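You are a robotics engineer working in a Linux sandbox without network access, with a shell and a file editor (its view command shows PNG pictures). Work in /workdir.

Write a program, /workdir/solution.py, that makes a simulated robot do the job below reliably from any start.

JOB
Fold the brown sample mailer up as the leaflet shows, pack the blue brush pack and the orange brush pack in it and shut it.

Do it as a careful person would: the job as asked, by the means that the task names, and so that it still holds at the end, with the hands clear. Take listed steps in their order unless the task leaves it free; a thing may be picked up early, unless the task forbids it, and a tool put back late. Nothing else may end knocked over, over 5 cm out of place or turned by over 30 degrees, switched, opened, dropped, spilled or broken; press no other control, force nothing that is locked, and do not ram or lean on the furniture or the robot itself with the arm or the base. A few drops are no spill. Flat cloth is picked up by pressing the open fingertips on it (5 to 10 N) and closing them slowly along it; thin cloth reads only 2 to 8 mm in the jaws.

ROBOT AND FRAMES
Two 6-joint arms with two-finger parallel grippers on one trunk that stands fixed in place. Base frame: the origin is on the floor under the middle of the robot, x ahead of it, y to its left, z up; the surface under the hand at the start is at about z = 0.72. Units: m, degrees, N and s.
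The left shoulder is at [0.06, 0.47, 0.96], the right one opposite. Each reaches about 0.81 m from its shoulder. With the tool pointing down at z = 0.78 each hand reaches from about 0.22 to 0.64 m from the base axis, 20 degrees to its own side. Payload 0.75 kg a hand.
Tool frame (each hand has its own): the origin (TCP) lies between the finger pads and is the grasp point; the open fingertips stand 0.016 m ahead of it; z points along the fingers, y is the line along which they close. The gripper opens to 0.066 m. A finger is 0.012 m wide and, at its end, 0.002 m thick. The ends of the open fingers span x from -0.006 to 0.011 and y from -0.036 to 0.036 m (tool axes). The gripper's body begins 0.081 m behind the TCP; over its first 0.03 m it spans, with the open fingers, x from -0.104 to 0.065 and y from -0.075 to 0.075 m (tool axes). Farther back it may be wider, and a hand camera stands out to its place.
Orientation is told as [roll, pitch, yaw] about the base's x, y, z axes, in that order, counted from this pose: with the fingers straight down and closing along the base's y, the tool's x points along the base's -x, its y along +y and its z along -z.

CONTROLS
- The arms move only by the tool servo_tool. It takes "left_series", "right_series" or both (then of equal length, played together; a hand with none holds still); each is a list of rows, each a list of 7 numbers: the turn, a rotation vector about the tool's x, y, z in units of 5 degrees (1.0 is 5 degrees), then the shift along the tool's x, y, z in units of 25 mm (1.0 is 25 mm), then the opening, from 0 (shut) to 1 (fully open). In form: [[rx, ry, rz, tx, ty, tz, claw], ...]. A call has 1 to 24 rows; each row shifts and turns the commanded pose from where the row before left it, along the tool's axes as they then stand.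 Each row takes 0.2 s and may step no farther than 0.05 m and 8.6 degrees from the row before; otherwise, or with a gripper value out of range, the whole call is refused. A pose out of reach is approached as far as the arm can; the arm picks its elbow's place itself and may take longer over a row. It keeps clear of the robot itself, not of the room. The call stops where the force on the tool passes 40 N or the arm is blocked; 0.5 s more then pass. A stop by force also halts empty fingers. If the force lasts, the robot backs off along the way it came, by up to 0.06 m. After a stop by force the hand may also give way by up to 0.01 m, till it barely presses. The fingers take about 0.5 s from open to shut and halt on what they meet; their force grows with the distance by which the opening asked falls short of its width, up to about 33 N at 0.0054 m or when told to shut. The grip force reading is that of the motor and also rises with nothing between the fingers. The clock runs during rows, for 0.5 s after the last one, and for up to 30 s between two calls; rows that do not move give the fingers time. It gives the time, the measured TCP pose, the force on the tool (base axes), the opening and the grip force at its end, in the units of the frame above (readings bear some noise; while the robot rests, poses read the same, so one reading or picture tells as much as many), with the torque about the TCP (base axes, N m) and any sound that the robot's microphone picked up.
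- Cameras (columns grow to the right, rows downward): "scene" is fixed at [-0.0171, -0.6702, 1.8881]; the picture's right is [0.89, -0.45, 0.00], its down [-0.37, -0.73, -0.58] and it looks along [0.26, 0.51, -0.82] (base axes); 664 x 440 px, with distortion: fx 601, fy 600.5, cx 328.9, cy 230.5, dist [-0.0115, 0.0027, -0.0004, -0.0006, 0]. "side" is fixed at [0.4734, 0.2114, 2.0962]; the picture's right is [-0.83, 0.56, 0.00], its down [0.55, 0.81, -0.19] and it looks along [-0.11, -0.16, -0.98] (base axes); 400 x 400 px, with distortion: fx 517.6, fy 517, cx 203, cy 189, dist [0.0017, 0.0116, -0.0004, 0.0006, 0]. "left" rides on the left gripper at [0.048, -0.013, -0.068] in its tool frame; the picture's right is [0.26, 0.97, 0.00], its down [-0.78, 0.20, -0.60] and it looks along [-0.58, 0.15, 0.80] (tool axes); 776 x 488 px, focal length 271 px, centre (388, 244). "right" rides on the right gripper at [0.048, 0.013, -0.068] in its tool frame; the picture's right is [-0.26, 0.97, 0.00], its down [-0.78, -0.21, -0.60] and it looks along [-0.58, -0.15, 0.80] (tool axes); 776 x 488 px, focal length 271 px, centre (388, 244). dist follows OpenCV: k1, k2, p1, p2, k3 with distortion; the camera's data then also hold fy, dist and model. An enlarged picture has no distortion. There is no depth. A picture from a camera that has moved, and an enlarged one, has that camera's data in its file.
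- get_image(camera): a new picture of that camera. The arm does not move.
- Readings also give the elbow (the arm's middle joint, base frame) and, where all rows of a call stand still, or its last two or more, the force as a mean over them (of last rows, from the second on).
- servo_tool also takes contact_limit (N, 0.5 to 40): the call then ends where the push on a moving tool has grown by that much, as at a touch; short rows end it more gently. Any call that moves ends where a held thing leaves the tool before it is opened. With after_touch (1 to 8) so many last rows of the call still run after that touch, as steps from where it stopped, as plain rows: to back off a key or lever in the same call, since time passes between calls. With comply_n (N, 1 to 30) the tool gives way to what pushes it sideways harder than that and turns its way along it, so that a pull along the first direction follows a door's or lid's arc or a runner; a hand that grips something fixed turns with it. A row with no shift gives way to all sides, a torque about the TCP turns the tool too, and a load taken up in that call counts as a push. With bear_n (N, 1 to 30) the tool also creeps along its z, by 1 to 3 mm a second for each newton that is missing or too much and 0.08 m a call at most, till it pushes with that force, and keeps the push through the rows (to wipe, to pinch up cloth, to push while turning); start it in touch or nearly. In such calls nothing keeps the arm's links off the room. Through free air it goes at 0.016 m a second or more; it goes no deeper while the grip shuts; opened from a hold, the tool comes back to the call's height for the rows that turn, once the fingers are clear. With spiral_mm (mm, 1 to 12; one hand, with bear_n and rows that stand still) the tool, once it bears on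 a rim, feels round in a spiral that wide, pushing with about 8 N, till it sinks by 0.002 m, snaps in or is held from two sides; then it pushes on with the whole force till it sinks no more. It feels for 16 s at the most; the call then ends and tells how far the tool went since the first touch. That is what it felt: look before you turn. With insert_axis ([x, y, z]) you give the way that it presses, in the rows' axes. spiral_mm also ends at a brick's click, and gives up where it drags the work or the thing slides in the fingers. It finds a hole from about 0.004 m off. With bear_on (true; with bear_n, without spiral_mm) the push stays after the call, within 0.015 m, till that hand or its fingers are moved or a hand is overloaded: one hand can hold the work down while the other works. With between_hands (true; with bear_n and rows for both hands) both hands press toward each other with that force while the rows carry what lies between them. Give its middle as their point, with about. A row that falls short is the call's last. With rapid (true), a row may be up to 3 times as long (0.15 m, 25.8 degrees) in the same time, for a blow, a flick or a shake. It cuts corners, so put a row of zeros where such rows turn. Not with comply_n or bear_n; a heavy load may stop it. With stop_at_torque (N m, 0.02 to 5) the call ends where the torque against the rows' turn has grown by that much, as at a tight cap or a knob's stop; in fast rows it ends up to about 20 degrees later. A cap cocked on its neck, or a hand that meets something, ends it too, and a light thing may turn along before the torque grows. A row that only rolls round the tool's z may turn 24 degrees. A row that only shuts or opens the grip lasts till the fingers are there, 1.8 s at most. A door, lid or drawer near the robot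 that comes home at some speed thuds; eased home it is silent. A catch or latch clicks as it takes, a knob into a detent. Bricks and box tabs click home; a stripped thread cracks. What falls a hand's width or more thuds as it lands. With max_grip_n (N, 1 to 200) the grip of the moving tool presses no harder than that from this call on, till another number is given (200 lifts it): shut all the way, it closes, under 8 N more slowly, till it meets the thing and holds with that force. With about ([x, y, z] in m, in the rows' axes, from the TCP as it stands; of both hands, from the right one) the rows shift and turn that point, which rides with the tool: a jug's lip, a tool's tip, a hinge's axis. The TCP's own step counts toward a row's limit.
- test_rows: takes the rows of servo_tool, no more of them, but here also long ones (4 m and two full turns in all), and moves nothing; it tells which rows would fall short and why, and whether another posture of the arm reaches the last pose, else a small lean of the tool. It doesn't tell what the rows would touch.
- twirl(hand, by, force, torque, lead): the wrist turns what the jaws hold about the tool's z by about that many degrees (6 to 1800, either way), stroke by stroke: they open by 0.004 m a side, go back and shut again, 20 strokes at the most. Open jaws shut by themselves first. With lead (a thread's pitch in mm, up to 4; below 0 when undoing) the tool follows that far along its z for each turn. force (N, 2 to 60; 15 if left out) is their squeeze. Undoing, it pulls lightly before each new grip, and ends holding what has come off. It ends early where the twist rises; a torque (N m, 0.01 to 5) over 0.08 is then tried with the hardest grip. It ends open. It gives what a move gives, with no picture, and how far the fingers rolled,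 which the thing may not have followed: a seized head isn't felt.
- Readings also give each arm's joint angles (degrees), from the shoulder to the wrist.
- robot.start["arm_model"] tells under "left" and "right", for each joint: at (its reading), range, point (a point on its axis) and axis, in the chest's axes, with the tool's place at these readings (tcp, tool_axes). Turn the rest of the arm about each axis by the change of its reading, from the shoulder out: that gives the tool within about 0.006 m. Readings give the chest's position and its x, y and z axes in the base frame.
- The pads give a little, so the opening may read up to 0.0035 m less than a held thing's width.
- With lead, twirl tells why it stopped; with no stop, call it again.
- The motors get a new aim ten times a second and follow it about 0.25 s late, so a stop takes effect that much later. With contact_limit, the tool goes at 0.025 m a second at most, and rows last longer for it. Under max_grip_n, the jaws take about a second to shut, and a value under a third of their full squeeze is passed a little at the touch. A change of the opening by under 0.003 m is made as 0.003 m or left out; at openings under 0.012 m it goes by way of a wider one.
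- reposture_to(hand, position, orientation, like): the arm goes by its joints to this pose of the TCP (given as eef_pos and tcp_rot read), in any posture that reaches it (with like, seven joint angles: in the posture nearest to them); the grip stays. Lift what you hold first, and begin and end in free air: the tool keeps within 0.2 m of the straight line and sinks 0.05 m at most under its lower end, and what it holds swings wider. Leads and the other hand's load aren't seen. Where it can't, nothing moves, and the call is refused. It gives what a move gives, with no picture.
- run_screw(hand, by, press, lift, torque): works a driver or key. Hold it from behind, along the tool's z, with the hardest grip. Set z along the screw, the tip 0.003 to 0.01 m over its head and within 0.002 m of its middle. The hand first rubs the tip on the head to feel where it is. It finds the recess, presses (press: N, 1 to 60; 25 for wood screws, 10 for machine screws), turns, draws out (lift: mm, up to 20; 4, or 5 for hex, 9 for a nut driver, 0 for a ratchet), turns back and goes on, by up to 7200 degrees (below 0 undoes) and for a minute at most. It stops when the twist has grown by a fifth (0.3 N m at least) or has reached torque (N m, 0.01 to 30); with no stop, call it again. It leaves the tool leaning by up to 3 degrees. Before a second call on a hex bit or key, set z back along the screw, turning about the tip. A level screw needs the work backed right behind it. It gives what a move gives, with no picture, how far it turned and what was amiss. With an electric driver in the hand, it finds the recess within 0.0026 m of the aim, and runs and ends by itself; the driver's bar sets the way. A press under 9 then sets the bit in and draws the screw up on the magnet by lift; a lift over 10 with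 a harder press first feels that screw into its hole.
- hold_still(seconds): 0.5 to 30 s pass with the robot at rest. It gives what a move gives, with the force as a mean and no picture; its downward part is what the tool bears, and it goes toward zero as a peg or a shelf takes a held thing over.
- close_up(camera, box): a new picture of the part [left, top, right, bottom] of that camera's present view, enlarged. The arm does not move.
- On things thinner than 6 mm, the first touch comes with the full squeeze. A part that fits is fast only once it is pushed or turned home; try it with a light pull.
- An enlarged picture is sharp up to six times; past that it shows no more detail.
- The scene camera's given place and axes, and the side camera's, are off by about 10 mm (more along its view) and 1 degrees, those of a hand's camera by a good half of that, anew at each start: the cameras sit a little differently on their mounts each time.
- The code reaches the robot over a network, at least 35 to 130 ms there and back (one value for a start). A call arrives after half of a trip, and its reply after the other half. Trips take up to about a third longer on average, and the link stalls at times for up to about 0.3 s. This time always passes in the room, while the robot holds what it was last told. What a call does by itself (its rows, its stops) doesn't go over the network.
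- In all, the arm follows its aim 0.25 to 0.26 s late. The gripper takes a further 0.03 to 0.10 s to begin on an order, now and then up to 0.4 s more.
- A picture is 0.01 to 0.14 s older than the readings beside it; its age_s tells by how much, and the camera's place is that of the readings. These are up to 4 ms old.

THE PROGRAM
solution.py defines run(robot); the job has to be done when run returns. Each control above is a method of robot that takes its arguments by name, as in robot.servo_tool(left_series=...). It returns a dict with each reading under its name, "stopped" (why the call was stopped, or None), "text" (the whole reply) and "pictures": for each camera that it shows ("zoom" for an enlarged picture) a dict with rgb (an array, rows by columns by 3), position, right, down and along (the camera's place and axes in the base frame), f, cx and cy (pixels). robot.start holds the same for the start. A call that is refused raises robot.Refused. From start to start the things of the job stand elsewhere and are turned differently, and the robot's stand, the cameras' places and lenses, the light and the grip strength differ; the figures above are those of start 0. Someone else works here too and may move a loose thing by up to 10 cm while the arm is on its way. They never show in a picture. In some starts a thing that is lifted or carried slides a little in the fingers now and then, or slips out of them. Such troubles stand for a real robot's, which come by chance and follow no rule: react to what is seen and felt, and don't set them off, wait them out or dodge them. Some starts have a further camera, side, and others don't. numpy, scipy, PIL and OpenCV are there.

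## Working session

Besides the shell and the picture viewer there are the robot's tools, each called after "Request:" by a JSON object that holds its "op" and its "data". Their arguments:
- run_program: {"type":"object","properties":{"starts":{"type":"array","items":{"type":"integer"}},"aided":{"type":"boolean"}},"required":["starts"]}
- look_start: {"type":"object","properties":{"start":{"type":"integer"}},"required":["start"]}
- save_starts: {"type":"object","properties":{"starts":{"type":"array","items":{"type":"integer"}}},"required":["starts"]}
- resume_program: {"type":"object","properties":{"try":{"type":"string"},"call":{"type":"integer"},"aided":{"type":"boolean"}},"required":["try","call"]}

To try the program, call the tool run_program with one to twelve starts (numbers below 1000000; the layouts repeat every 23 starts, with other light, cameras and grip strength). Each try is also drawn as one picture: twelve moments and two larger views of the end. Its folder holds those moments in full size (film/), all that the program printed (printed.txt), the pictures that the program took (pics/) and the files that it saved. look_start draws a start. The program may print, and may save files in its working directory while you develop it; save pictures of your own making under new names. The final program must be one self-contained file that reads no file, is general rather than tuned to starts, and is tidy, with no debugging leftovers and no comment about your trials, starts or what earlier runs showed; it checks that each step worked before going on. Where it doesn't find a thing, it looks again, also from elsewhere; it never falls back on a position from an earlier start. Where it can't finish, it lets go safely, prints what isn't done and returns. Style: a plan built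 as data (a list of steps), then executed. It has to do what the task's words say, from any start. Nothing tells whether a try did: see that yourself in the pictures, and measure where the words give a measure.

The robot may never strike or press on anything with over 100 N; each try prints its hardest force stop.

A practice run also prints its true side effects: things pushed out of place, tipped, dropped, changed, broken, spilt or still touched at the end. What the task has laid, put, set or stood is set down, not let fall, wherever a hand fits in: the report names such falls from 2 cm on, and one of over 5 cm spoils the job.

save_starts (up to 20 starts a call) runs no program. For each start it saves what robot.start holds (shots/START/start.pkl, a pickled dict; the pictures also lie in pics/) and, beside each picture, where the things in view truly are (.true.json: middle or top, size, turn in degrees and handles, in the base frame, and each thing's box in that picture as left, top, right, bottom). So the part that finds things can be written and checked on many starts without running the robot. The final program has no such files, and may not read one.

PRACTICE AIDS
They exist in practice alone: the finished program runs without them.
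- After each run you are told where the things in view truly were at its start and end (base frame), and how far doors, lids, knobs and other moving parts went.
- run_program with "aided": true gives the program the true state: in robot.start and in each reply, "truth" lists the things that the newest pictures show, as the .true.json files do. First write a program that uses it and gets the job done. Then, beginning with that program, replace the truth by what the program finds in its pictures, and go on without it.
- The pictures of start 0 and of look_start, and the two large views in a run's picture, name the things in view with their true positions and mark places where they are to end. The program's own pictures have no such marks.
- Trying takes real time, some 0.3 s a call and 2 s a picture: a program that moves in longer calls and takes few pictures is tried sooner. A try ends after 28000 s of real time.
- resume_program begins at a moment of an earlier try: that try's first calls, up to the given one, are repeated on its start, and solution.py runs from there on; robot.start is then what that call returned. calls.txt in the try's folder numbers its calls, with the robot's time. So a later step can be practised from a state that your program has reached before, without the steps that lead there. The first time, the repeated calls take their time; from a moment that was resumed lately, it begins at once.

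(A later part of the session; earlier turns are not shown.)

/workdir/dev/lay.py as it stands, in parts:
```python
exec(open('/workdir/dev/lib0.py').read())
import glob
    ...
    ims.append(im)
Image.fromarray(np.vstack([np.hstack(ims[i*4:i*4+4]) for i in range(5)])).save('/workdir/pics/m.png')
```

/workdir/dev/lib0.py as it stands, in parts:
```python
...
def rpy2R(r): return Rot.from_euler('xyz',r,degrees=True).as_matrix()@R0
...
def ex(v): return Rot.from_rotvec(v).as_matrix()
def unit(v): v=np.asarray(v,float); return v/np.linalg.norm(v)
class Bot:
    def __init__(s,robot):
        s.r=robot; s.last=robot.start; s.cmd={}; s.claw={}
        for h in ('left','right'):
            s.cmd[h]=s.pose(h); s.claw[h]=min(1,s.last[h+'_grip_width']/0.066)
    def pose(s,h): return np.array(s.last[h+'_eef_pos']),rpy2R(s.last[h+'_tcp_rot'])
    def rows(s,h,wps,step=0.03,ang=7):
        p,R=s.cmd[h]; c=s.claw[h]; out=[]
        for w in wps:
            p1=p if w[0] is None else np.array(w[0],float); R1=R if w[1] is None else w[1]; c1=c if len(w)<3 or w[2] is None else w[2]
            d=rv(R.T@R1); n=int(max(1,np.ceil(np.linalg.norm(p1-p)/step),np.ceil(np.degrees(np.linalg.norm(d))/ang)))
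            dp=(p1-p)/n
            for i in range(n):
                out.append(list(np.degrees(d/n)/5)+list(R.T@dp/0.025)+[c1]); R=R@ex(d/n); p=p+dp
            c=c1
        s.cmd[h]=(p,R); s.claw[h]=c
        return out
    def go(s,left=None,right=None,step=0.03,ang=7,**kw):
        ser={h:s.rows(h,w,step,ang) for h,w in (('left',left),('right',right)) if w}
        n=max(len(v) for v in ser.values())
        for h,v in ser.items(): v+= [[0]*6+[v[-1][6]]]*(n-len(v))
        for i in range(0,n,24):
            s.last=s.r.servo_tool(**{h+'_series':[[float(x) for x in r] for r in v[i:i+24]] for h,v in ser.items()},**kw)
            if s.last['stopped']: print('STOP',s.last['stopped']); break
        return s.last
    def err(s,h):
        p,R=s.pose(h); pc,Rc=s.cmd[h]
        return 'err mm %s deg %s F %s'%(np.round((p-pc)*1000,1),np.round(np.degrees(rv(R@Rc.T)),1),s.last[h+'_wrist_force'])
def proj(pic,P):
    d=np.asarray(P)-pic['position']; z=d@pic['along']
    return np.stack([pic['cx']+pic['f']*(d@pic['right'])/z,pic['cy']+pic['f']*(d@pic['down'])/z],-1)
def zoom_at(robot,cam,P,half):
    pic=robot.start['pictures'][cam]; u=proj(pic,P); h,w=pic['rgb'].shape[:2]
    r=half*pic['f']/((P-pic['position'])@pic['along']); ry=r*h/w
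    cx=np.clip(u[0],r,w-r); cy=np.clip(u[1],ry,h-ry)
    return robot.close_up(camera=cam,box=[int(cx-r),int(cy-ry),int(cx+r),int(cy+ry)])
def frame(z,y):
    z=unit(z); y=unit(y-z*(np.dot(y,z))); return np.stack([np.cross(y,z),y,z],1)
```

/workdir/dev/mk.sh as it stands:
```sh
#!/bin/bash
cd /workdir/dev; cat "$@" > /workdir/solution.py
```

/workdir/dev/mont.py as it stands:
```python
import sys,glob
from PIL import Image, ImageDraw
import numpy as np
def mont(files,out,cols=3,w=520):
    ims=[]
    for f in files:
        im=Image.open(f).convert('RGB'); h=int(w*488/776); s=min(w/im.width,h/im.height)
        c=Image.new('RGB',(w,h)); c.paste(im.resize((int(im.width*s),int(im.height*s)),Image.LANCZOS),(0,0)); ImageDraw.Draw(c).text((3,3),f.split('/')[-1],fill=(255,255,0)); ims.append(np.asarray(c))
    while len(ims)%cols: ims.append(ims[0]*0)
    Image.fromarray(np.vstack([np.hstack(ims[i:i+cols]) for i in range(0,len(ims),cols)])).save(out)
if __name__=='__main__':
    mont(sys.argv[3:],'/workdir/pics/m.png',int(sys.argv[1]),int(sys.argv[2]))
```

Request:
{"op": "run_program", "data": {"starts": [0], "aided": true}}

```text
start 0: the program ran to its end; ended at 9 s after 12 calls; force stops 0; side effects: none; picture: runs/006_start0/film.png
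truly, at the start (base frame, m): brown sample mailer middle [0.334, 0.086, 0.721], turned -62.0 degrees; blue brush pack middle [0.359, -0.284, 0.733], turned 58.0 degrees; brown sample mailer inside top [0.338, 0.088, 0.723], turned -62.0 degrees; orange brush pack middle [0.427, -0.327, 0.733], turned 58.0 degrees; black sample tray middle [0.393, -0.306, 0.724], turned -32.0 degrees; brown sample mailer front wall middle [0.261, 0.047, 0.721], turned to 0.0 degrees (shut 90.0, open 0.0); brown sample mailer right front ear middle [0.315, -0.052, 0.721], turned to -0.0 degrees (shut 90.0, open 0.0); brown sample mailer right outer wall middle [0.393, -0.025, 0.721], turned to -0.0 degrees (shut 90.0, open 0.0); brown sample mailer left front ear middle [0.21, 0.147, 0.721], turned to -0.0 degrees (shut 90.0, open 0.0); brown sample mailer back wall middle [0.408, 0.125, 0.721], turned to -0.0 degrees (shut 90.0, open 0.0); brown sample mailer right wall top middle [0.409, -0.055, 0.721], turned to -0.0 degrees (shut 90.0, open 0.0); brown sample mailer left outer wall middle [0.276, 0.196, 0.721], turned to -0.0 degrees (shut 90.0, open 0.0); brown sample mailer right back ear middle [0.459, 0.025, 0.721], turned to 0.0 degrees (shut 90.0, open 0.0); brown sample mailer right inner wall middle [0.425, -0.085, 0.721], turned to -0.0 degrees (shut 90.0, open 0.0); brown sample mailer left wall top middle [0.26, 0.227, 0.721], turned to -0.0 degrees (shut 90.0, open 0.0); brown sample mailer left back ear middle [0.354, 0.224, 0.721], turned to 0.0 degrees (shut 90.0, open 0.0)
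truly, at the end (base frame, m): brown sample mailer middle [0.334, 0.086, 0.721], turned -62.0 degrees; blue brush pack middle [0.359, -0.284, 0.733], turned 58.0 degrees; brown sample mailer inside top [0.338, 0.088, 0.723], turned -62.0 degrees; orange brush pack middle [0.427, -0.327, 0.733], turned 58.0 degrees; black sample tray middle [0.393, -0.306, 0.724], turned -32.0 degrees; brown sample mailer lid middle [0.48, 0.163, 0.721], turned to -0.0 degrees (shut 90.0, open 0.0); brown sample mailer back wall middle [0.408, 0.125, 0.721], turned to -0.0 degrees (shut 90.0, open 0.0); brown sample mailer right lid wing middle [0.529, 0.07, 0.721], turned to 0.0 degrees (shut 90.0, open 0.0); brown sample mailer right back ear middle [0.459, 0.025, 0.721], turned to 0.0 degrees (shut 90.0, open 0.0); brown sample mailer tuck flap middle [0.548, 0.199, 0.721], turned to -0.0 degrees (shut 90.0, open 0.0); brown sample mailer left lid wing middle [0.43, 0.256, 0.721], turned to 0.0 degrees (shut 90.0, open 0.0); mailer leaflet middle [0.728, 0.117, 0.853], turned -91.0 degrees; brown sample mailer left back ear middle [0.354, 0.224, 0.721], turned to 0.0 degrees (shut 90.0, open 0.0); brown sample mailer right outer wall middle [0.393, -0.025, 0.721], turned to -0.0 degrees (shut 90.0, open 0.0); brown sample mailer right inner wall middle [0.425, -0.085, 0.721], turned to -0.0 degrees (shut 90.0, open 0.0); brown sample mailer right wall top middle [0.409, -0.055, 0.721], turned to -0.0 degrees (shut 90.0, open 0.0)
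truly, parts that move: brown sample mailer front wall turns from 90 (shut) to 0 (open) degrees: 0 at the start, 0 to 0 on the way, 0 at the end; brown sample mailer right front ear turns from 90 (shut) to 0 (open) degrees: -0 at the start, -0 to -0 on the way, -0 at the end; brown sample mailer right outer wall turns from 90 (shut) to 0 (open) degrees: -0 at the start, -0 to -0 on the way, -0 at the end; brown sample mailer left front ear turns from 90 (shut) to 0 (open) degrees: -0 at the start, -0 to -0 on the way, -0 at the end; brown sample mailer back wall turns from 90 (shut) to 0 (open) degrees: -0 at the start, -0 to -0 on the way, -0 at the end; brown sample mailer right wall top turns from 90 (shut) to 0 (open) degrees: -0 at the start, -0 to -0 on the way, -0 at the end; brown sample mailer left outer wall turns from 90 (shut) to 0 (open) degrees: -0 at the start, -0 to -0 on the way, -0 at the end; brown sample mailer right back ear turns from 90 (shut) to 0 (open) degrees: 0 at the start, 0 to 0 on the way, 0 at the end
err mm [-22.6 -11.3   9. ] deg [3.3 7.5 2.9] F [0.5, -1.1, 1.7]
err mm [-22.5 -11.1   6.9] deg [3.9 7.4 2.7] F [-1.0, -1.2, 0.9]
err mm [-22.4 -10.5   6.7] deg [ 75.3 -44.8   0.7] F [-1.0, -0.6, 0.0]
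```

```bash
cd /workdir/dev; cat > g.py <<'E'
exec(open('/workdir/dev/lib0.py').read())
L=pickle.load(open('/workdir/runs/006_start0/log.pkl','rb'))
ims=[]
for l in L:
    p,R=l['pose']; big=len(ims)%2==0; s=0.0005 if big else 0.00025
    zc=-0.08 if big else -0.035
    A,Z=np.meshgrid((np.arange(520)-260)*s,zc+(np.arange(520)-260)*s)
    ax=R[:,0] if l['tag']=='side' else R[:,1]
    uv=proj(l['pic'],p+A[...,None]*ax+Z[...,None]*R[:,2]).astype(np.float32)
    im=cv2.remap(l['pic']['rgb'],uv[...,0],uv[...,1],cv2.INTER_LINEAR); im=(255*(im/255.)**0.6).astype(np.uint8).copy()
    st=0.02 if big else 0.01
    for k in np.arange(-0.24,0.14,st):
        i=int(round(k/s+260)); j=int(round((k-zc)/s+260))
        if 0<=i<520: im[::5,i]=(0,255,0); cv2.putText(im,str(round(k*100)),(i-5,10),0,0.35,(255,255,0))
        if 0<=j<520: im[j,::5]=(0,255,0); cv2.putText(im,str(round(k*100)),(0,j),0,0.35,(255,255,0))
    ims.append(im)
Image.fromarray(np.vstack([np.hstack(ims[0::2]),np.hstack(ims[1::2])])).save('/workdir/pics/m.png')
E
python3 g.py
```

```text
(no output)
```

View /workdir/pics/m.png

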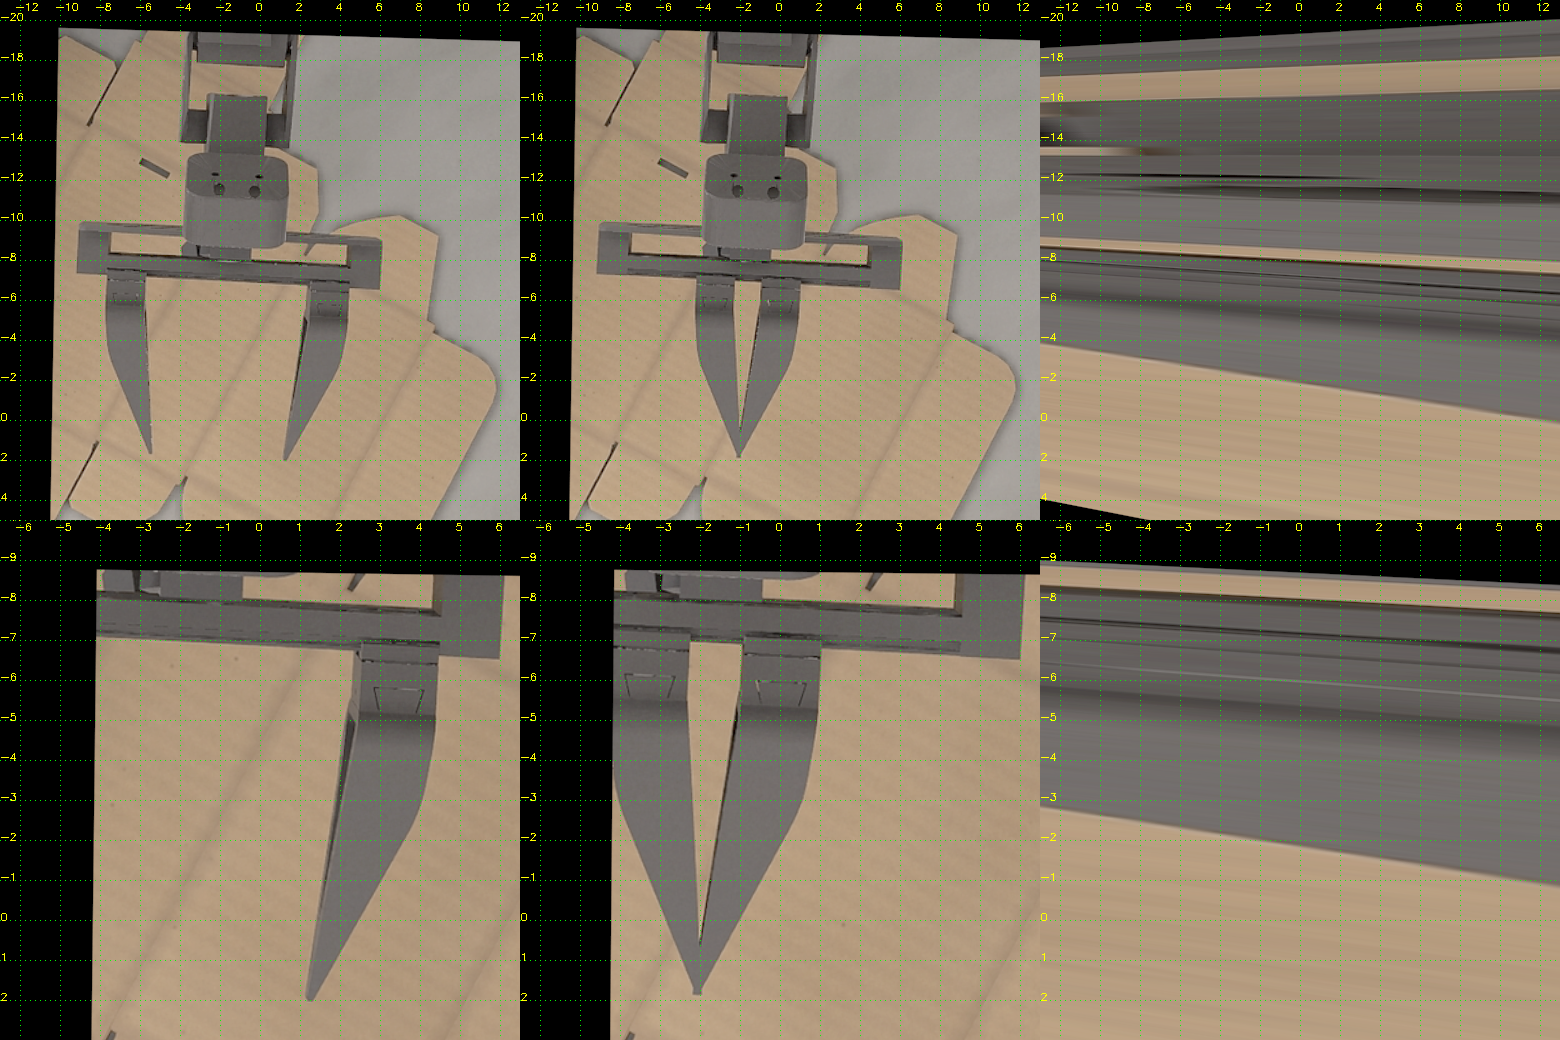

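```bash
cd /workdir/dev && cat > kin.py <<'E'
UP,FORE,HAND=np.hypot(.3,.06),.3,.1997
BEND=np.degrees(np.arctan2(.06,.3))
def ik(h,p,R):
    """joint angles (6) as read, for the wrist-down posture; None if out of reach"""
    sg=1 if h=='left' else -1
    w=np.asarray(p)-HAND*R[:,2]-[.06,.47*sg,.96]
    az=np.arctan2(w[1],w[0]); r=np.hypot(w[0],w[1]); d=np.hypot(r,w[2])
    c=(d*d-UP*UP-FORE*FORE)/(2*UP*FORE)
    if abs(c)>1: return None
    e=np.arccos(c); a=np.arctan2(r,w[2])-np.arctan2(FORE*np.sin(e),UP+FORE*np.cos(e))
    F=ex([0,0,az])@ex([0,a+e,0])   # z along the forearm
    Q=F.T@R
    q6=np.arccos(np.clip(Q[2,2],-1,1)); q5=np.arctan2(Q[1,2],Q[0,2]); q7=np.arctan2(Q[2,1],-Q[2,0])
    return np.array([-sg*np.degrees(az),np.degrees(a)-BEND,np.degrees(e)+BEND,-sg*np.degrees(q5),np.degrees(q6),np.degrees(q7)*sg])
E
cat > t.py <<'E'
exec(open('/workdir/dev/lib0.py').read());exec(open('/workdir/dev/kin.py').read())
for f in ('004_start14','005_start14'):
  for l in pickle.load(open(f'/workdir/runs/{f}/log.pkl','rb'))[4:9]:
    for h in ('left','right')[:1+(f[2]=='5')]:
        q=l['last']; print(h,ik(h,q[h+'_eef_pos'],rpy2R(q[h+'_tcp_rot'])).round(1),q[h+'_joint angles'])
for l in pickle.load(open(f'/workdir/runs/006_start0/log.pkl','rb'))[::2]: print(ik('left',*l['pose']))
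E
python3 t.py
```

```text
left [ 46.3  21.3 111.1 -32.2  35.5 -72.1] [46.3, 21.4, 0.0, 111.0, -32.1, 35.5, 72.0]
left [ 33.6  36.7  79.3  11.5  80.4 -30.8] [33.6, 36.8, 0.0, 79.2, 11.4, 80.5, 30.8]
left [ 47.1  40.7  74.8 -19.4  87.2 -53. ] [47.1, 40.8, 0.0, 74.7, -19.4, 87.2, 52.9]
left [ 27.2  23.  110.1  42.9  41.1   3.4] [27.2, 23.2, 0.0, 109.9, 42.8, 41.2, -3.4]
left [ 38.3  23.4  93.9   0.6  62.1 -39.1] [38.3, 23.5, 0.0, 93.8, 0.6, 62.2, 39.1]
left [ 27.8  59.9  19.2   7.4 112.3 -30.8] [27.8, 60.2, 0.0, 18.6, 7.5, 112.6, 30.8]
right [-37.7   3.3  99.5   0.1  79.3  37.7] [-37.7, 3.4, 0.0, 99.3, 0.0, 79.4, -37.7]
left [19.2 50.6 88.9 94.6 65.7 48.8] [19.2, 50.8, 0.0, 88.7, 94.6, 65.8, -48.8]
right [ 50.6  33.1  73.3  -0.9  74.2 -50.8] [50.6, 33.2, 0.0, 73.2, -0.8, 74.3, 50.7]
left [19.2 50.7 89.  94.6 65.7 48.9] [19.2, 50.8, 0.0, 88.8, 94.6, 65.8, -48.8]
right [50.6 33.4 72.8 -0.9 74.5 -6.2] [50.6, 33.6, 0.0, 72.6, -0.8, 74.7, 6.1]
left [19.1 50.8 89.  94.6 65.8 48.9] [19.2, 50.9, 0.0, 88.9, 94.6, 65.9, -48.8]
right [50.6 33.7 72.3 -0.8 74.9 39.1] [50.6, 33.8, 0.0, 72.2, -0.8, 74.9, -39.1]
left [19.1 50.8 89.  94.6 65.8 48.9] [19.2, 50.9, 0.0, 88.9, 94.6, 65.9, -48.8]
right [50.6 33.7 72.3 -0.8 74.9 39.1] [50.6, 33.8, 0.0, 72.2, -0.8, 74.9, -39.1]
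[  39.7973    5.0087  121.0435 -168.7222   31.3305 -173.8823]
[  39.6471    5.1489  121.1469 -169.3578   31.2738 -173.9445]
[  39.9933    5.1468  121.1529 -167.3136   31.3996 -173.7767]
```

```bash
cd /workdir/dev && sed -i 's/np.degrees(q7)\*sg/-np.degrees(q7)*sg/' kin.py && cat > lib1.py <<'E'
class Dev(Bot):
    def __init__(s,robot):
        super().__init__(robot); s.T={}; s.upd(robot.start); s.n=0; s.log=[]
    def upd(s,r):
        for t in r.get('truth') or []: s.T[t['name'].replace('brown sample mailer','').strip()]=t
    def go(s,left=None,right=None,**kw):
        r=super().go(left,right,**kw)
        if r['stopped']:
            for h in ('left','right'):
                if h in r['stopped'] or 'hand' not in r['stopped']: s.cmd[h]=s.pose(h)
        s.upd(r)
        for k in r:
            if 'sound' in k or 'heard' in k or 'short' in k: print('  ',k,r[k])
        return r
    def mv(s,h,*wps,**kw): return s.go(**{h:list(wps)},**kw)
    def mframe(s):
        m=s.T['']; s.M=ex([0,0,np.radians(m['yaw']+90)]); s.c=np.array(m['centre'][:2]+[0.72])
    def W(s,x,y,z): return s.c+s.M@np.array([x,y,z])/1000
    def O(s,z,y): return s.M@frame(np.array(z,float),np.array(y,float))
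    def tip(s,P,R,claw,side=0):
        return (s.W(*P)-R@np.array([0.0025,side*claw*0.033,0.016]),R,claw)
    def tipnow(s,h,side=0):
        p,R=s.pose(h); return ((p+R@np.array([0.0025,side*s.last[h+'_grip_width']/2,0.016])-s.c)@s.M*1000).round(1)
    def angles(s):
        return ' '.join('%s=%.0f'%(''.join(w[0] for w in k.split()) if ' ' in k else k,t['now']) for k,t in sorted(s.T.items()) if 'now' in t and abs(t['now'])>0.5)
    def shot(s,tag,cam='scene',half=0.2,at=(0,0,40)):
        r=zoom_at(s.r,cam,s.W(*at),half) if cam in('scene','side') else s.r.get_image(camera=cam)
        s.upd(r); pic=r['pictures'].get('zoom') or r['pictures'][cam]; s.n+=1
        Image.fromarray(pic['rgb']).save('v%02d_%s.jpg'%(s.n,tag),quality=88)
        m=s.T['']; print(tag,'|',s.angles(),'| m',m['centre'],m['yaw'],m['tilt']); return pic
def tilt(az,t):
    az,t=np.radians([az,t]); return np.array([np.cos(az)*np.sin(t),np.sin(az)*np.sin(t),-np.cos(t)])
E
cat > e4.py <<'E'
def run(robot):
    b=Dev(robot); b.mframe()
    Rr=b.O(tilt(80,35),(0,1,0)); Rl=b.O(tilt(-90,52),(0,1,0))
    b.go(right=[b.tip((0,-40,150),Rr,0),b.tip((0,-40,30),Rr,0)],left=[b.tip((0,245,150),Rl,1,1),b.tip((0,245,30),Rl,1,1)])
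    for z in (10,0,-5,-10,-15):
        b.go(right=[b.tip((0,-40,z),Rr,0)],left=[b.tip((0,245,max(z,-10)),Rl,1,1)]); print(z,b.tipnow('right'),b.last['right_wrist_force'],b.tipnow('left',1),b.last['left_wrist_force'])
    b.shot('down',half=0.3); b.shot('down','left')
    for y in (230,220,210,200):
        b.mv('left',b.tip((0,y,-10),Rl,1,1),step=0.005); print(y,b.tipnow('left',1),b.last['left_wrist_force']); b.shot('in','left')
    for a in (20,40,60,80,100,120):
        r=100; P=(0,93+r*np.cos(np.radians(a)),r*np.sin(np.radians(a)))
        b.mv('left',b.tip(P,Rl,1,1),step=0.01); print(a,b.tipnow('left',1),b.last['left_wrist_force']); b.shot('up',half=0.25)
    b.mv('left',b.tip((0,200,150),Rl,1,1),step=0.01); b.shot('rel',half=0.25)
    robot.hold_still(seconds=10); b.shot('rel',half=0.25)
E
./mk.sh lib0.py kin.py lib1.py e4.py
```

```text
(no output)
```

Request:
{"op": "run_program", "data": {"starts": [0], "aided": true}}

```text
start 0: the program ran to its end; ended at 36 s after 32 calls; force stops 0; side effects: none; picture: runs/007_start0/film.png
truly, at the start (base frame, m): brown sample mailer middle [0.334, 0.086, 0.721], turned -62.0 degrees; blue brush pack middle [0.359, -0.284, 0.733], turned 58.0 degrees; brown sample mailer inside top [0.338, 0.088, 0.723], turned -62.0 degrees; orange brush pack middle [0.427, -0.327, 0.733], turned 58.0 degrees; black sample tray middle [0.393, -0.306, 0.724], turned -32.0 degrees; brown sample mailer front wall middle [0.261, 0.047, 0.721], turned to 0.0 degrees (shut 90.0, open 0.0); brown sample mailer right front ear middle [0.315, -0.052, 0.721], turned to -0.0 degrees (shut 90.0, open 0.0); brown sample mailer right outer wall middle [0.393, -0.025, 0.721], turned to -0.0 degrees (shut 90.0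, open 0.0); brown sample mailer left front ear middle [0.21, 0.147, 0.721], turned to -0.0 degrees (shut 90.0, open 0.0); brown sample mailer back wall middle [0.408, 0.125, 0.721], turned to -0.0 degrees (shut 90.0, open 0.0); brown sample mailer right wall top middle [0.409, -0.055, 0.721], turned to -0.0 degrees (shut 90.0, open 0.0); brown sample mailer left outer wall middle [0.276, 0.196, 0.721], turned to -0.0 degrees (shut 90.0, open 0.0); brown sample mailer right back ear middle [0.459, 0.025, 0.721], turned to 0.0 degrees (shut 90.0, open 0.0); brown sample mailer right inner wall middle [0.425, -0.085, 0.721], turned to -0.0 degrees (shut 90.0, open 0.0); brown sample mailer left wall top middle [0.26, 0.227, 0.721], turned to -0.0 degrees (shut 90.0, open 0.0); brown sample mailer left back ear middle [0.354, 0.224, 0.721], turned to 0.0 degrees (shut 90.0, open 0.0)
truly, at the end (base frame, m): brown sample mailer middle [0.334, 0.086, 0.721], turned -62.0 degrees; blue brush pack middle [0.359, -0.284, 0.733], turned 58.0 degrees; brown sample mailer inside top [0.338, 0.088, 0.723], turned -62.0 degrees; orange brush pack middle [0.427, -0.327, 0.733], turned 58.0 degrees; brown sample mailer right outer wall middle [0.393, -0.025, 0.721], turned to -0.0 degrees (shut 90.0, open 0.0); brown sample mailer right front ear middle [0.315, -0.052, 0.721], turned to -0.0 degrees (shut 90.0, open 0.0); brown sample mailer right wall top middle [0.409, -0.055, 0.721], turned to -0.0 degrees (shut 90.0, open 0.0); brown sample mailer right back ear middle [0.459, 0.025, 0.721], turned to 0.0 degrees (shut 90.0, open 0.0); brown sample mailer front wall middle [0.261, 0.047, 0.721], turned to 0.0 degrees (shut 90.0, open 0.0); brown sample mailer right inner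 wall middle [0.425, -0.085, 0.721], turned to -0.0 degrees (shut 90.0, open 0.0); brown sample mailer back wall middle [0.408, 0.125, 0.721], turned to -0.0 degrees (shut 90.0, open 0.0); brown sample mailer right lid wing middle [0.529, 0.07, 0.721], turned to 0.0 degrees (shut 90.0, open 0.0); brown sample mailer lid middle [0.48, 0.163, 0.721], turned to -0.0 degrees (shut 90.0, open 0.0); brown sample mailer left outer wall middle [0.276, 0.196, 0.721], turned to -0.0 degrees (shut 90.0, open 0.0); brown sample mailer left front ear middle [0.21, 0.147, 0.721], turned to -0.0 degrees (shut 90.0, open 0.0); brown sample mailer left back ear middle [0.354, 0.224, 0.721], turned to 0.0 degrees (shut 90.0, open 0.0)
truly, parts that move: brown sample mailer front wall turns from 90 (shut) to 0 (open) degrees: 0 at the start, 0 to 0 on the way, 0 at the end; brown sample mailer right front ear turns from 90 (shut) to 0 (open) degrees: -0 at the start, -0 to -0 on the way, -0 at the end; brown sample mailer right outer wall turns from 90 (shut) to 0 (open) degrees: -0 at the start, -0 to -0 on the way, -0 at the end; brown sample mailer left front ear turns from 90 (shut) to 0 (open) degrees: -0 at the start, -0 to -0 on the way, -0 at the end; brown sample mailer back wall turns from 90 (shut) to 0 (open) degrees: -0 at the start, -0 to -0 on the way, -0 at the end; brown sample mailer right wall top turns from 90 (shut) to 0 (open) degrees: -0 at the start, -0 to -0 on the way, -0 at the end; brown sample mailer left outer wall turns from 90 (shut) to 0 (open) degrees: -0 at the start, -0 to -0 on the way, -0 at the end; brown sample mailer right back ear turns from 90 (shut) to 0 (open) degrees: 0 at the start, 0 to 0 on the way, 0 at the end
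10 [ -7.1 -67.1 144.3] [0.4, 0.0, 1.2] [  1.8 239.7 105.6] [1.4, 0.0, 7.2]
0 [ -6.8 -67.2 134.8] [0.5, 0.1, 1.0] [  1.9 239.6 105.7] [2.5, -0.7, 6.3]
-5 [ -7.4 -67.2 129. ] [0.4, -0.8, 1.8] [  1.9 239.6 105.7] [1.6, -0.8, 6.1]
-10 [ -7.3 -67.2 124.5] [0.3, 0.4, 1.0] [  2.  239.7 105.7] [3.0, -2.5, 6.1]
-15 [ -8.3 -67.4 119.4] [-0.1, 1.2, 0.8] [  2.  239.7 105.7] [2.8, -2.8, 4.7]
down |  | m [0.334, 0.086, 0.721] -62.0 0
down |  | m [0.334, 0.086, 0.721] -62.0 0
230 [ -0.  229.2 103.5] [0.6, 5.5, 6.0]
in |  | m [0.334, 0.086, 0.721] -62.0 0
220 [ -1.1 220.3 102.1] [-1.4, 2.7, 3.6]
in |  | m [0.334, 0.086, 0.721] -62.0 0
210 [ -1.6 211.  102.5] [-1.3, 1.7, 0.7]
in |  | m [0.334, 0.086, 0.721] -62.0 0
200 [ -1.2 200.8 103. ] [-2.1, 2.2, 1.2]
in |  | m [0.334, 0.086, 0.721] -62.0 0
20 [ -3.  190.5 140.7] [0.4, 1.8, -1.9]
up |  | m [0.334, 0.086, 0.721] -62.0 0
40 [ -2.7 172.8 169.8] [0.4, 0.7, -2.1]
up |  | m [0.334, 0.086, 0.721] -62.0 0
60 [ -2.  146.2 198.2] [-1.8, 1.9, -0.1]
up |  | m [0.334, 0.086, 0.721] -62.0 0
80 [ -1.8 114.9 211.3] [-0.7, 1.7, -0.4]
up |  | m [0.334, 0.086, 0.721] -62.0 0
100 [ -1.4  80.4 211.2] [-2.0, 2.7, 0.7]
up |  | m [0.334, 0.086, 0.721] -62.0 0
120 [  0.   47.1 199.1] [-1.0, 1.7, 1.1]
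up |  | m [0.334, 0.086, 0.721] -62.0 0
rel |  | m [0.334, 0.086, 0.721] -62.0 0
rel |  | m [0.334, 0.086, 0.721] -62.0 0
```

```bash
cd /workdir; cat > dev/last.sh <<'E'
#!/bin/bash
ls -d /workdir/runs/* | sort -V | tail -1
E
chmod +x dev/last.sh; D=$(dev/last.sh); python3 dev/mont.py 4 440 $D/v*.jpg
```

```text
(no output)
```

View /workdir/pics/m.png

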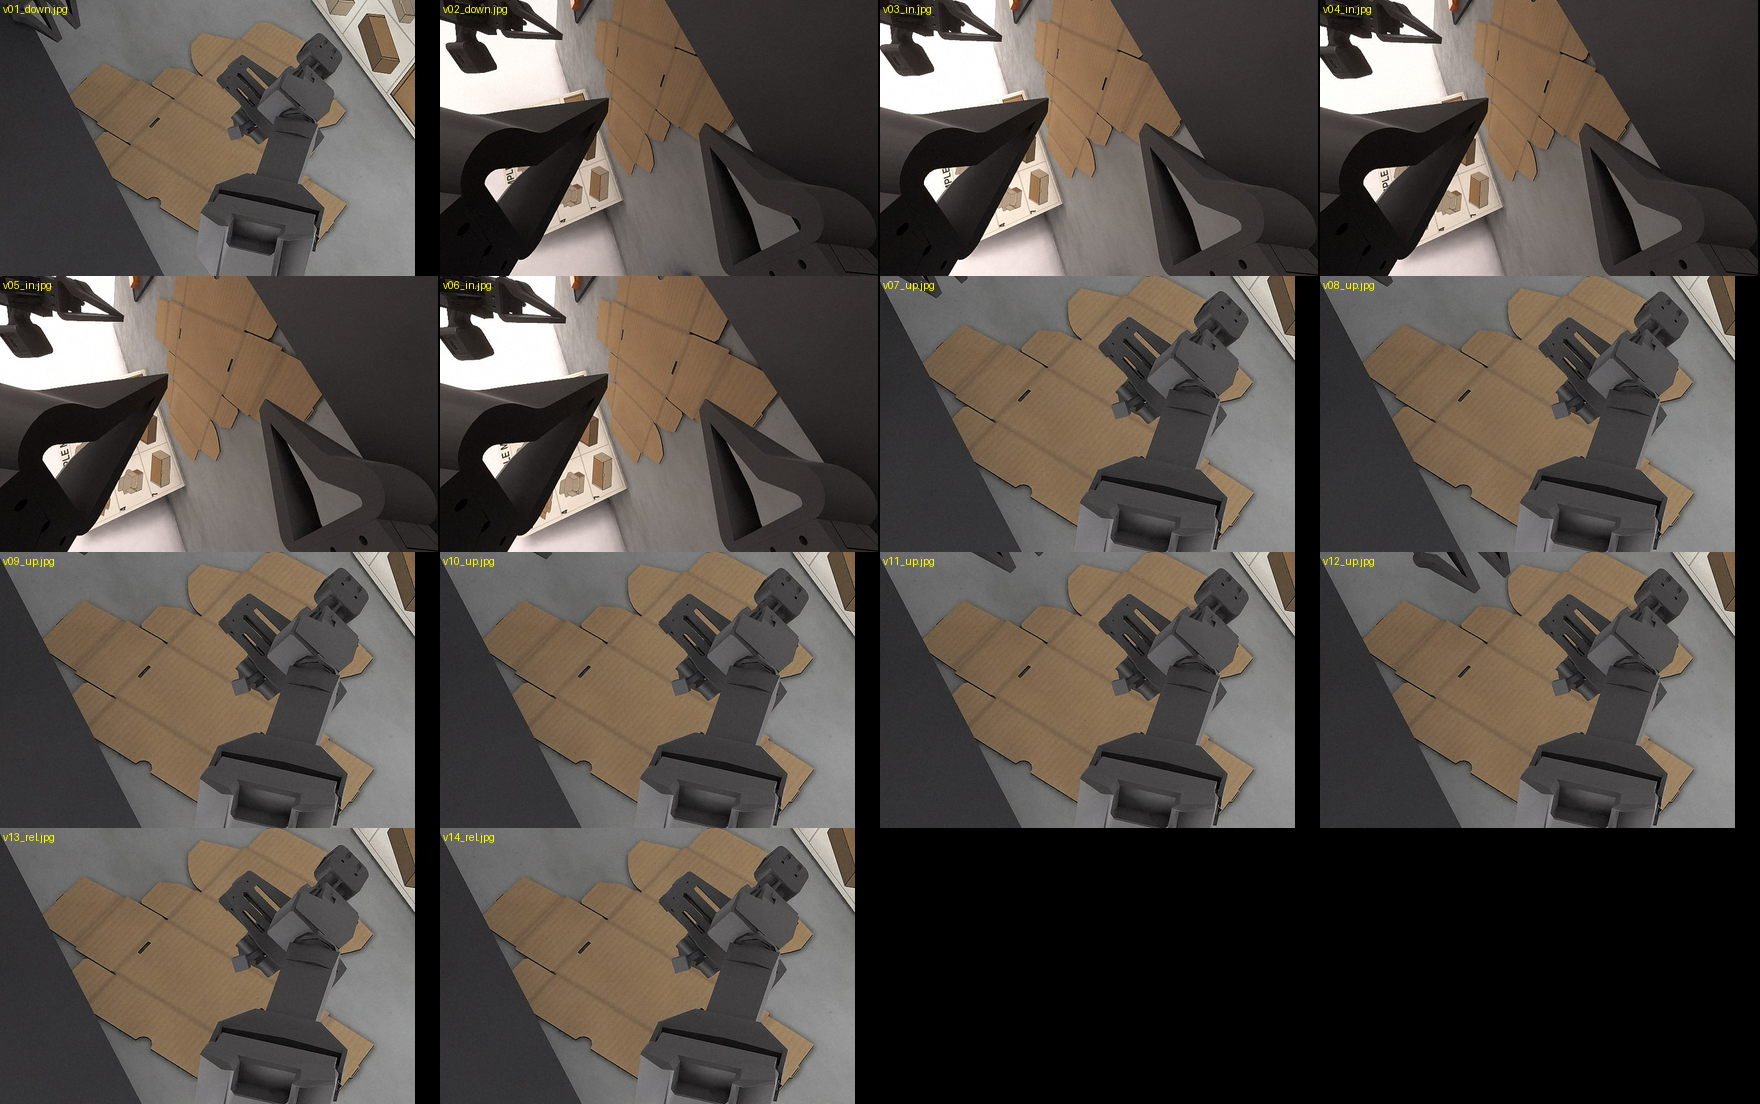

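```bash
cd /workdir; D=$(dev/last.sh); head -5 $D/printed.txt; head -5 $D/calls.txt; cd dev; python3 - <<'E'
s=open('lib1.py').read()
s=s.replace("""        for k in r:
            if 'sound' in k or 'heard' in k or 'short' in k: print('  ',k,r[k])
""","")
open('lib1.py','w').write(s)
s=open('lib0.py').read()
s=s.replace("""            if s.last['stopped']: print('STOP',s.last['stopped']); break
""","""            odd(s.last)
            if s.last['stopped']: break
""").replace("class Bot:","""def odd(r):
    for l in r['text'].split('\\n'):
        if not l.startswith(('left_','right_','clock','chest','left joints allow','right joints allow')): print('  !',l)
class Bot:""")
open('lib0.py','w').write(s)
E
cat > e5.py <<'E'
def run(robot):
    b=Dev(robot); b.mframe()
    Rr=b.O(tilt(80,35),(0,1,0)); Rl=b.O(tilt(-90,52),(0,1,0))
    b.go(right=[b.tip((0,-40,150),Rr,0),b.tip((0,-40,30),Rr,0)],left=[b.tip((0,245,150),Rl,1,1),b.tip((0,245,30),Rl,1,1)])
    print(b.last['text'])
    print(robot.test_rows(left_series=[[0,0,0,0,0,4,1]])['text'])
E
./mk.sh lib0.py kin.py lib1.py e5.py
```

```text
10 [ -7.1 -67.1 144.3] [0.4, 0.0, 1.2] [  1.8 239.7 105.6] [1.4, 0.0, 7.2]
0 [ -6.8 -67.2 134.8] [0.5, 0.1, 1.0] [  1.9 239.6 105.7] [2.5, -0.7, 6.3]
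-5 [ -7.4 -67.2 129. ] [0.4, -0.8, 1.8] [  1.9 239.6 105.7] [1.6, -0.8, 6.1]
-10 [ -7.3 -67.2 124.5] [0.3, 0.4, 1.0] [  2.  239.7 105.7] [3.0, -2.5, 6.1]
-15 [ -8.3 -67.4 119.4] [-0.1, 1.2, 0.8] [  2.  239.7 105.7] [2.8, -2.8, 4.7]
1 3.2 s servo_tool
2 3.9 s servo_tool
3 4.7 s servo_tool
4 5.4 s servo_tool
5 6.2 s servo_tool
```

Request:
{"op": "run_program", "data": {"starts": [0], "aided": true}}

```text
start 0: the program ran to its end; ended at 3 s after 2 calls; force stops 0; side effects: none; picture: runs/008_start0/film.png
truly, at the start (base frame, m): brown sample mailer middle [0.334, 0.086, 0.721], turned -62.0 degrees; blue brush pack middle [0.359, -0.284, 0.733], turned 58.0 degrees; brown sample mailer inside top [0.338, 0.088, 0.723], turned -62.0 degrees; orange brush pack middle [0.427, -0.327, 0.733], turned 58.0 degrees; black sample tray middle [0.393, -0.306, 0.724], turned -32.0 degrees; brown sample mailer front wall middle [0.261, 0.047, 0.721], turned to 0.0 degrees (shut 90.0, open 0.0); brown sample mailer right front ear middle [0.315, -0.052, 0.721], turned to -0.0 degrees (shut 90.0, open 0.0); brown sample mailer right outer wall middle [0.393, -0.025, 0.721], turned to -0.0 degrees (shut 90.0, open 0.0); brown sample mailer left front ear middle [0.21, 0.147, 0.721], turned to -0.0 degrees (shut 90.0, open 0.0); brown sample mailer back wall middle [0.408, 0.125, 0.721], turned to -0.0 degrees (shut 90.0, open 0.0); brown sample mailer right wall top middle [0.409, -0.055, 0.721], turned to -0.0 degrees (shut 90.0, open 0.0); brown sample mailer left outer wall middle [0.276, 0.196, 0.721], turned to -0.0 degrees (shut 90.0, open 0.0); brown sample mailer right back ear middle [0.459, 0.025, 0.721], turned to 0.0 degrees (shut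 90.0, open 0.0); brown sample mailer right inner wall middle [0.425, -0.085, 0.721], turned to -0.0 degrees (shut 90.0, open 0.0); brown sample mailer left wall top middle [0.26, 0.227, 0.721], turned to -0.0 degrees (shut 90.0, open 0.0); brown sample mailer left back ear middle [0.354, 0.224, 0.721], turned to 0.0 degrees (shut 90.0, open 0.0)
truly, at the end (base frame, m): brown sample mailer middle [0.334, 0.086, 0.721], turned -62.0 degrees; blue brush pack middle [0.359, -0.284, 0.733], turned 58.0 degrees; brown sample mailer inside top [0.338, 0.088, 0.723], turned -62.0 degrees; orange brush pack middle [0.427, -0.327, 0.733], turned 58.0 degrees; brown sample mailer left inner wall middle [0.244, 0.257, 0.721], turned to -0.0 degrees (shut 90.0, open 0.0); brown sample mailer left wall top middle [0.26, 0.227, 0.721], turned to -0.0 degrees (shut 90.0, open 0.0); brown sample mailer left outer wall middle [0.276, 0.196, 0.721], turned to -0.0 degrees (shut 90.0, open 0.0); brown sample mailer right outer wall middle [0.393, -0.025, 0.721], turned to -0.0 degrees (shut 90.0, open 0.0); brown sample mailer right front ear middle [0.315, -0.052, 0.721], turned to -0.0 degrees (shut 90.0, open 0.0); brown sample mailer right wall top middle [0.409, -0.055, 0.721], turned to -0.0 degrees (shut 90.0, open 0.0); brown sample mailer left front ear middle [0.21, 0.147, 0.721], turned to -0.0 degrees (shut 90.0, open 0.0); brown sample mailer right back ear middle [0.459, 0.025, 0.721], turned to 0.0 degrees (shut 90.0, open 0.0); brown sample mailer front wall middle [0.261, 0.047, 0.721], turned to 0.0 degrees (shut 90.0, open 0.0); brown sample mailer left back ear middle [0.354, 0.224, 0.721], turned to 0.0 degrees (shut 90.0, open 0.0); brown sample mailer right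 inner wall middle [0.425, -0.085, 0.721], turned to -0.0 degrees (shut 90.0, open 0.0); brown sample mailer back wall middle [0.408, 0.125, 0.721], turned to -0.0 degrees (shut 90.0, open 0.0)
truly, parts that move: brown sample mailer front wall turns from 90 (shut) to 0 (open) degrees: 0 at the start, 0 to 0 on the way, 0 at the end; brown sample mailer right front ear turns from 90 (shut) to 0 (open) degrees: -0 at the start, -0 to -0 on the way, -0 at the end; brown sample mailer right outer wall turns from 90 (shut) to 0 (open) degrees: -0 at the start, -0 to -0 on the way, -0 at the end; brown sample mailer left front ear turns from 90 (shut) to 0 (open) degrees: -0 at the start, -0 to -0 on the way, -0 at the end; brown sample mailer back wall turns from 90 (shut) to 0 (open) degrees: -0 at the start, -0 to -0 on the way, -0 at the end; brown sample mailer right wall top turns from 90 (shut) to 0 (open) degrees: -0 at the start, -0 to -0 on the way, -0 at the end; brown sample mailer left outer wall turns from 90 (shut) to 0 (open) degrees: -0 at the start, -0 to -0 on the way, -0 at the end; brown sample mailer right back ear turns from 90 (shut) to 0 (open) degrees: 0 at the start, 0 to 0 on the way, 0 at the end
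  ! left hand out of reach, approached as far as the arm can: row 13 (row 13: the arm would meet the robot's body; short by 0.02 m and 0.0 degrees)
clock: 3.2
left_eef_pos: [0.228, 0.2938, 0.8615]
left_tcp_rot: [-53.7, -0.4, 28.1]
left_wrist_force: [0.2, 0.5, 7.0]
left_wrist_torque: [0.42, 0.32, -0.04]
left_grip_width: 0.0654
left_gripper_force: 0.1
left_joint angles: [20.7, -9.7, 0.0, 172.3, 127.4, 41.6, -73.3]
left_elbow: [0.067, 0.4669, 1.266]
left hand out of reach, approached as far as the arm can: row 13 (row 13: the arm would meet the robot's body; short by 0.02 m and 0.0 degrees)
right_eef_pos: [0.3617, 0.0127, 0.893]
right_tcp_rot: [31.2, -5.5, 26.0]
right_wrist_force: [-1.8, -3.1, -0.1]
right_wrist_torque: [-0.06, 0.03, 0.05]
right_grip_width: 0.0
right_gripper_force: 25.9
right_joint angles: [49.0, 36.2, 0.0, 74.1, 32.3, 56.2, 6.4]
right_elbow: [0.2081, -0.3002, 1.1671]
left joints allow a turn about the tool's z of: [100.0, -60.0]
right joints allow a turn about the tool's z of: [170.0, -180.0]
chest position: [0.0, 0.0, 0.9599]
chest axes: [[1.0, 0.0, 0.0], [0.0, 1.0, 0.0], [0.0, 0.0, 1.0]]
left hand would fall short: row 1 (row 1: the arm would meet the robot's body; short by 0.1 m and 0.0 degrees; another posture of the arm reaches the last pose)
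```

```bash
cd /workdir/dev; python3 - <<'E'
s=open('lib0.py').read()
s=s.replace("""            if s.last['stopped']: break
""","""            if 'out of reach' in s.last['text']: raise RuntimeError('short')
            if s.last['stopped']: break
""")
open('lib0.py','w').write(s)
s=open('e4.py').read()
s=s.replace("tilt(80,35)","tilt(65,45)")
open('e4.py','w').write(s)
E
./mk.sh lib0.py kin.py lib1.py e4.py
```

```text
(no output)
```

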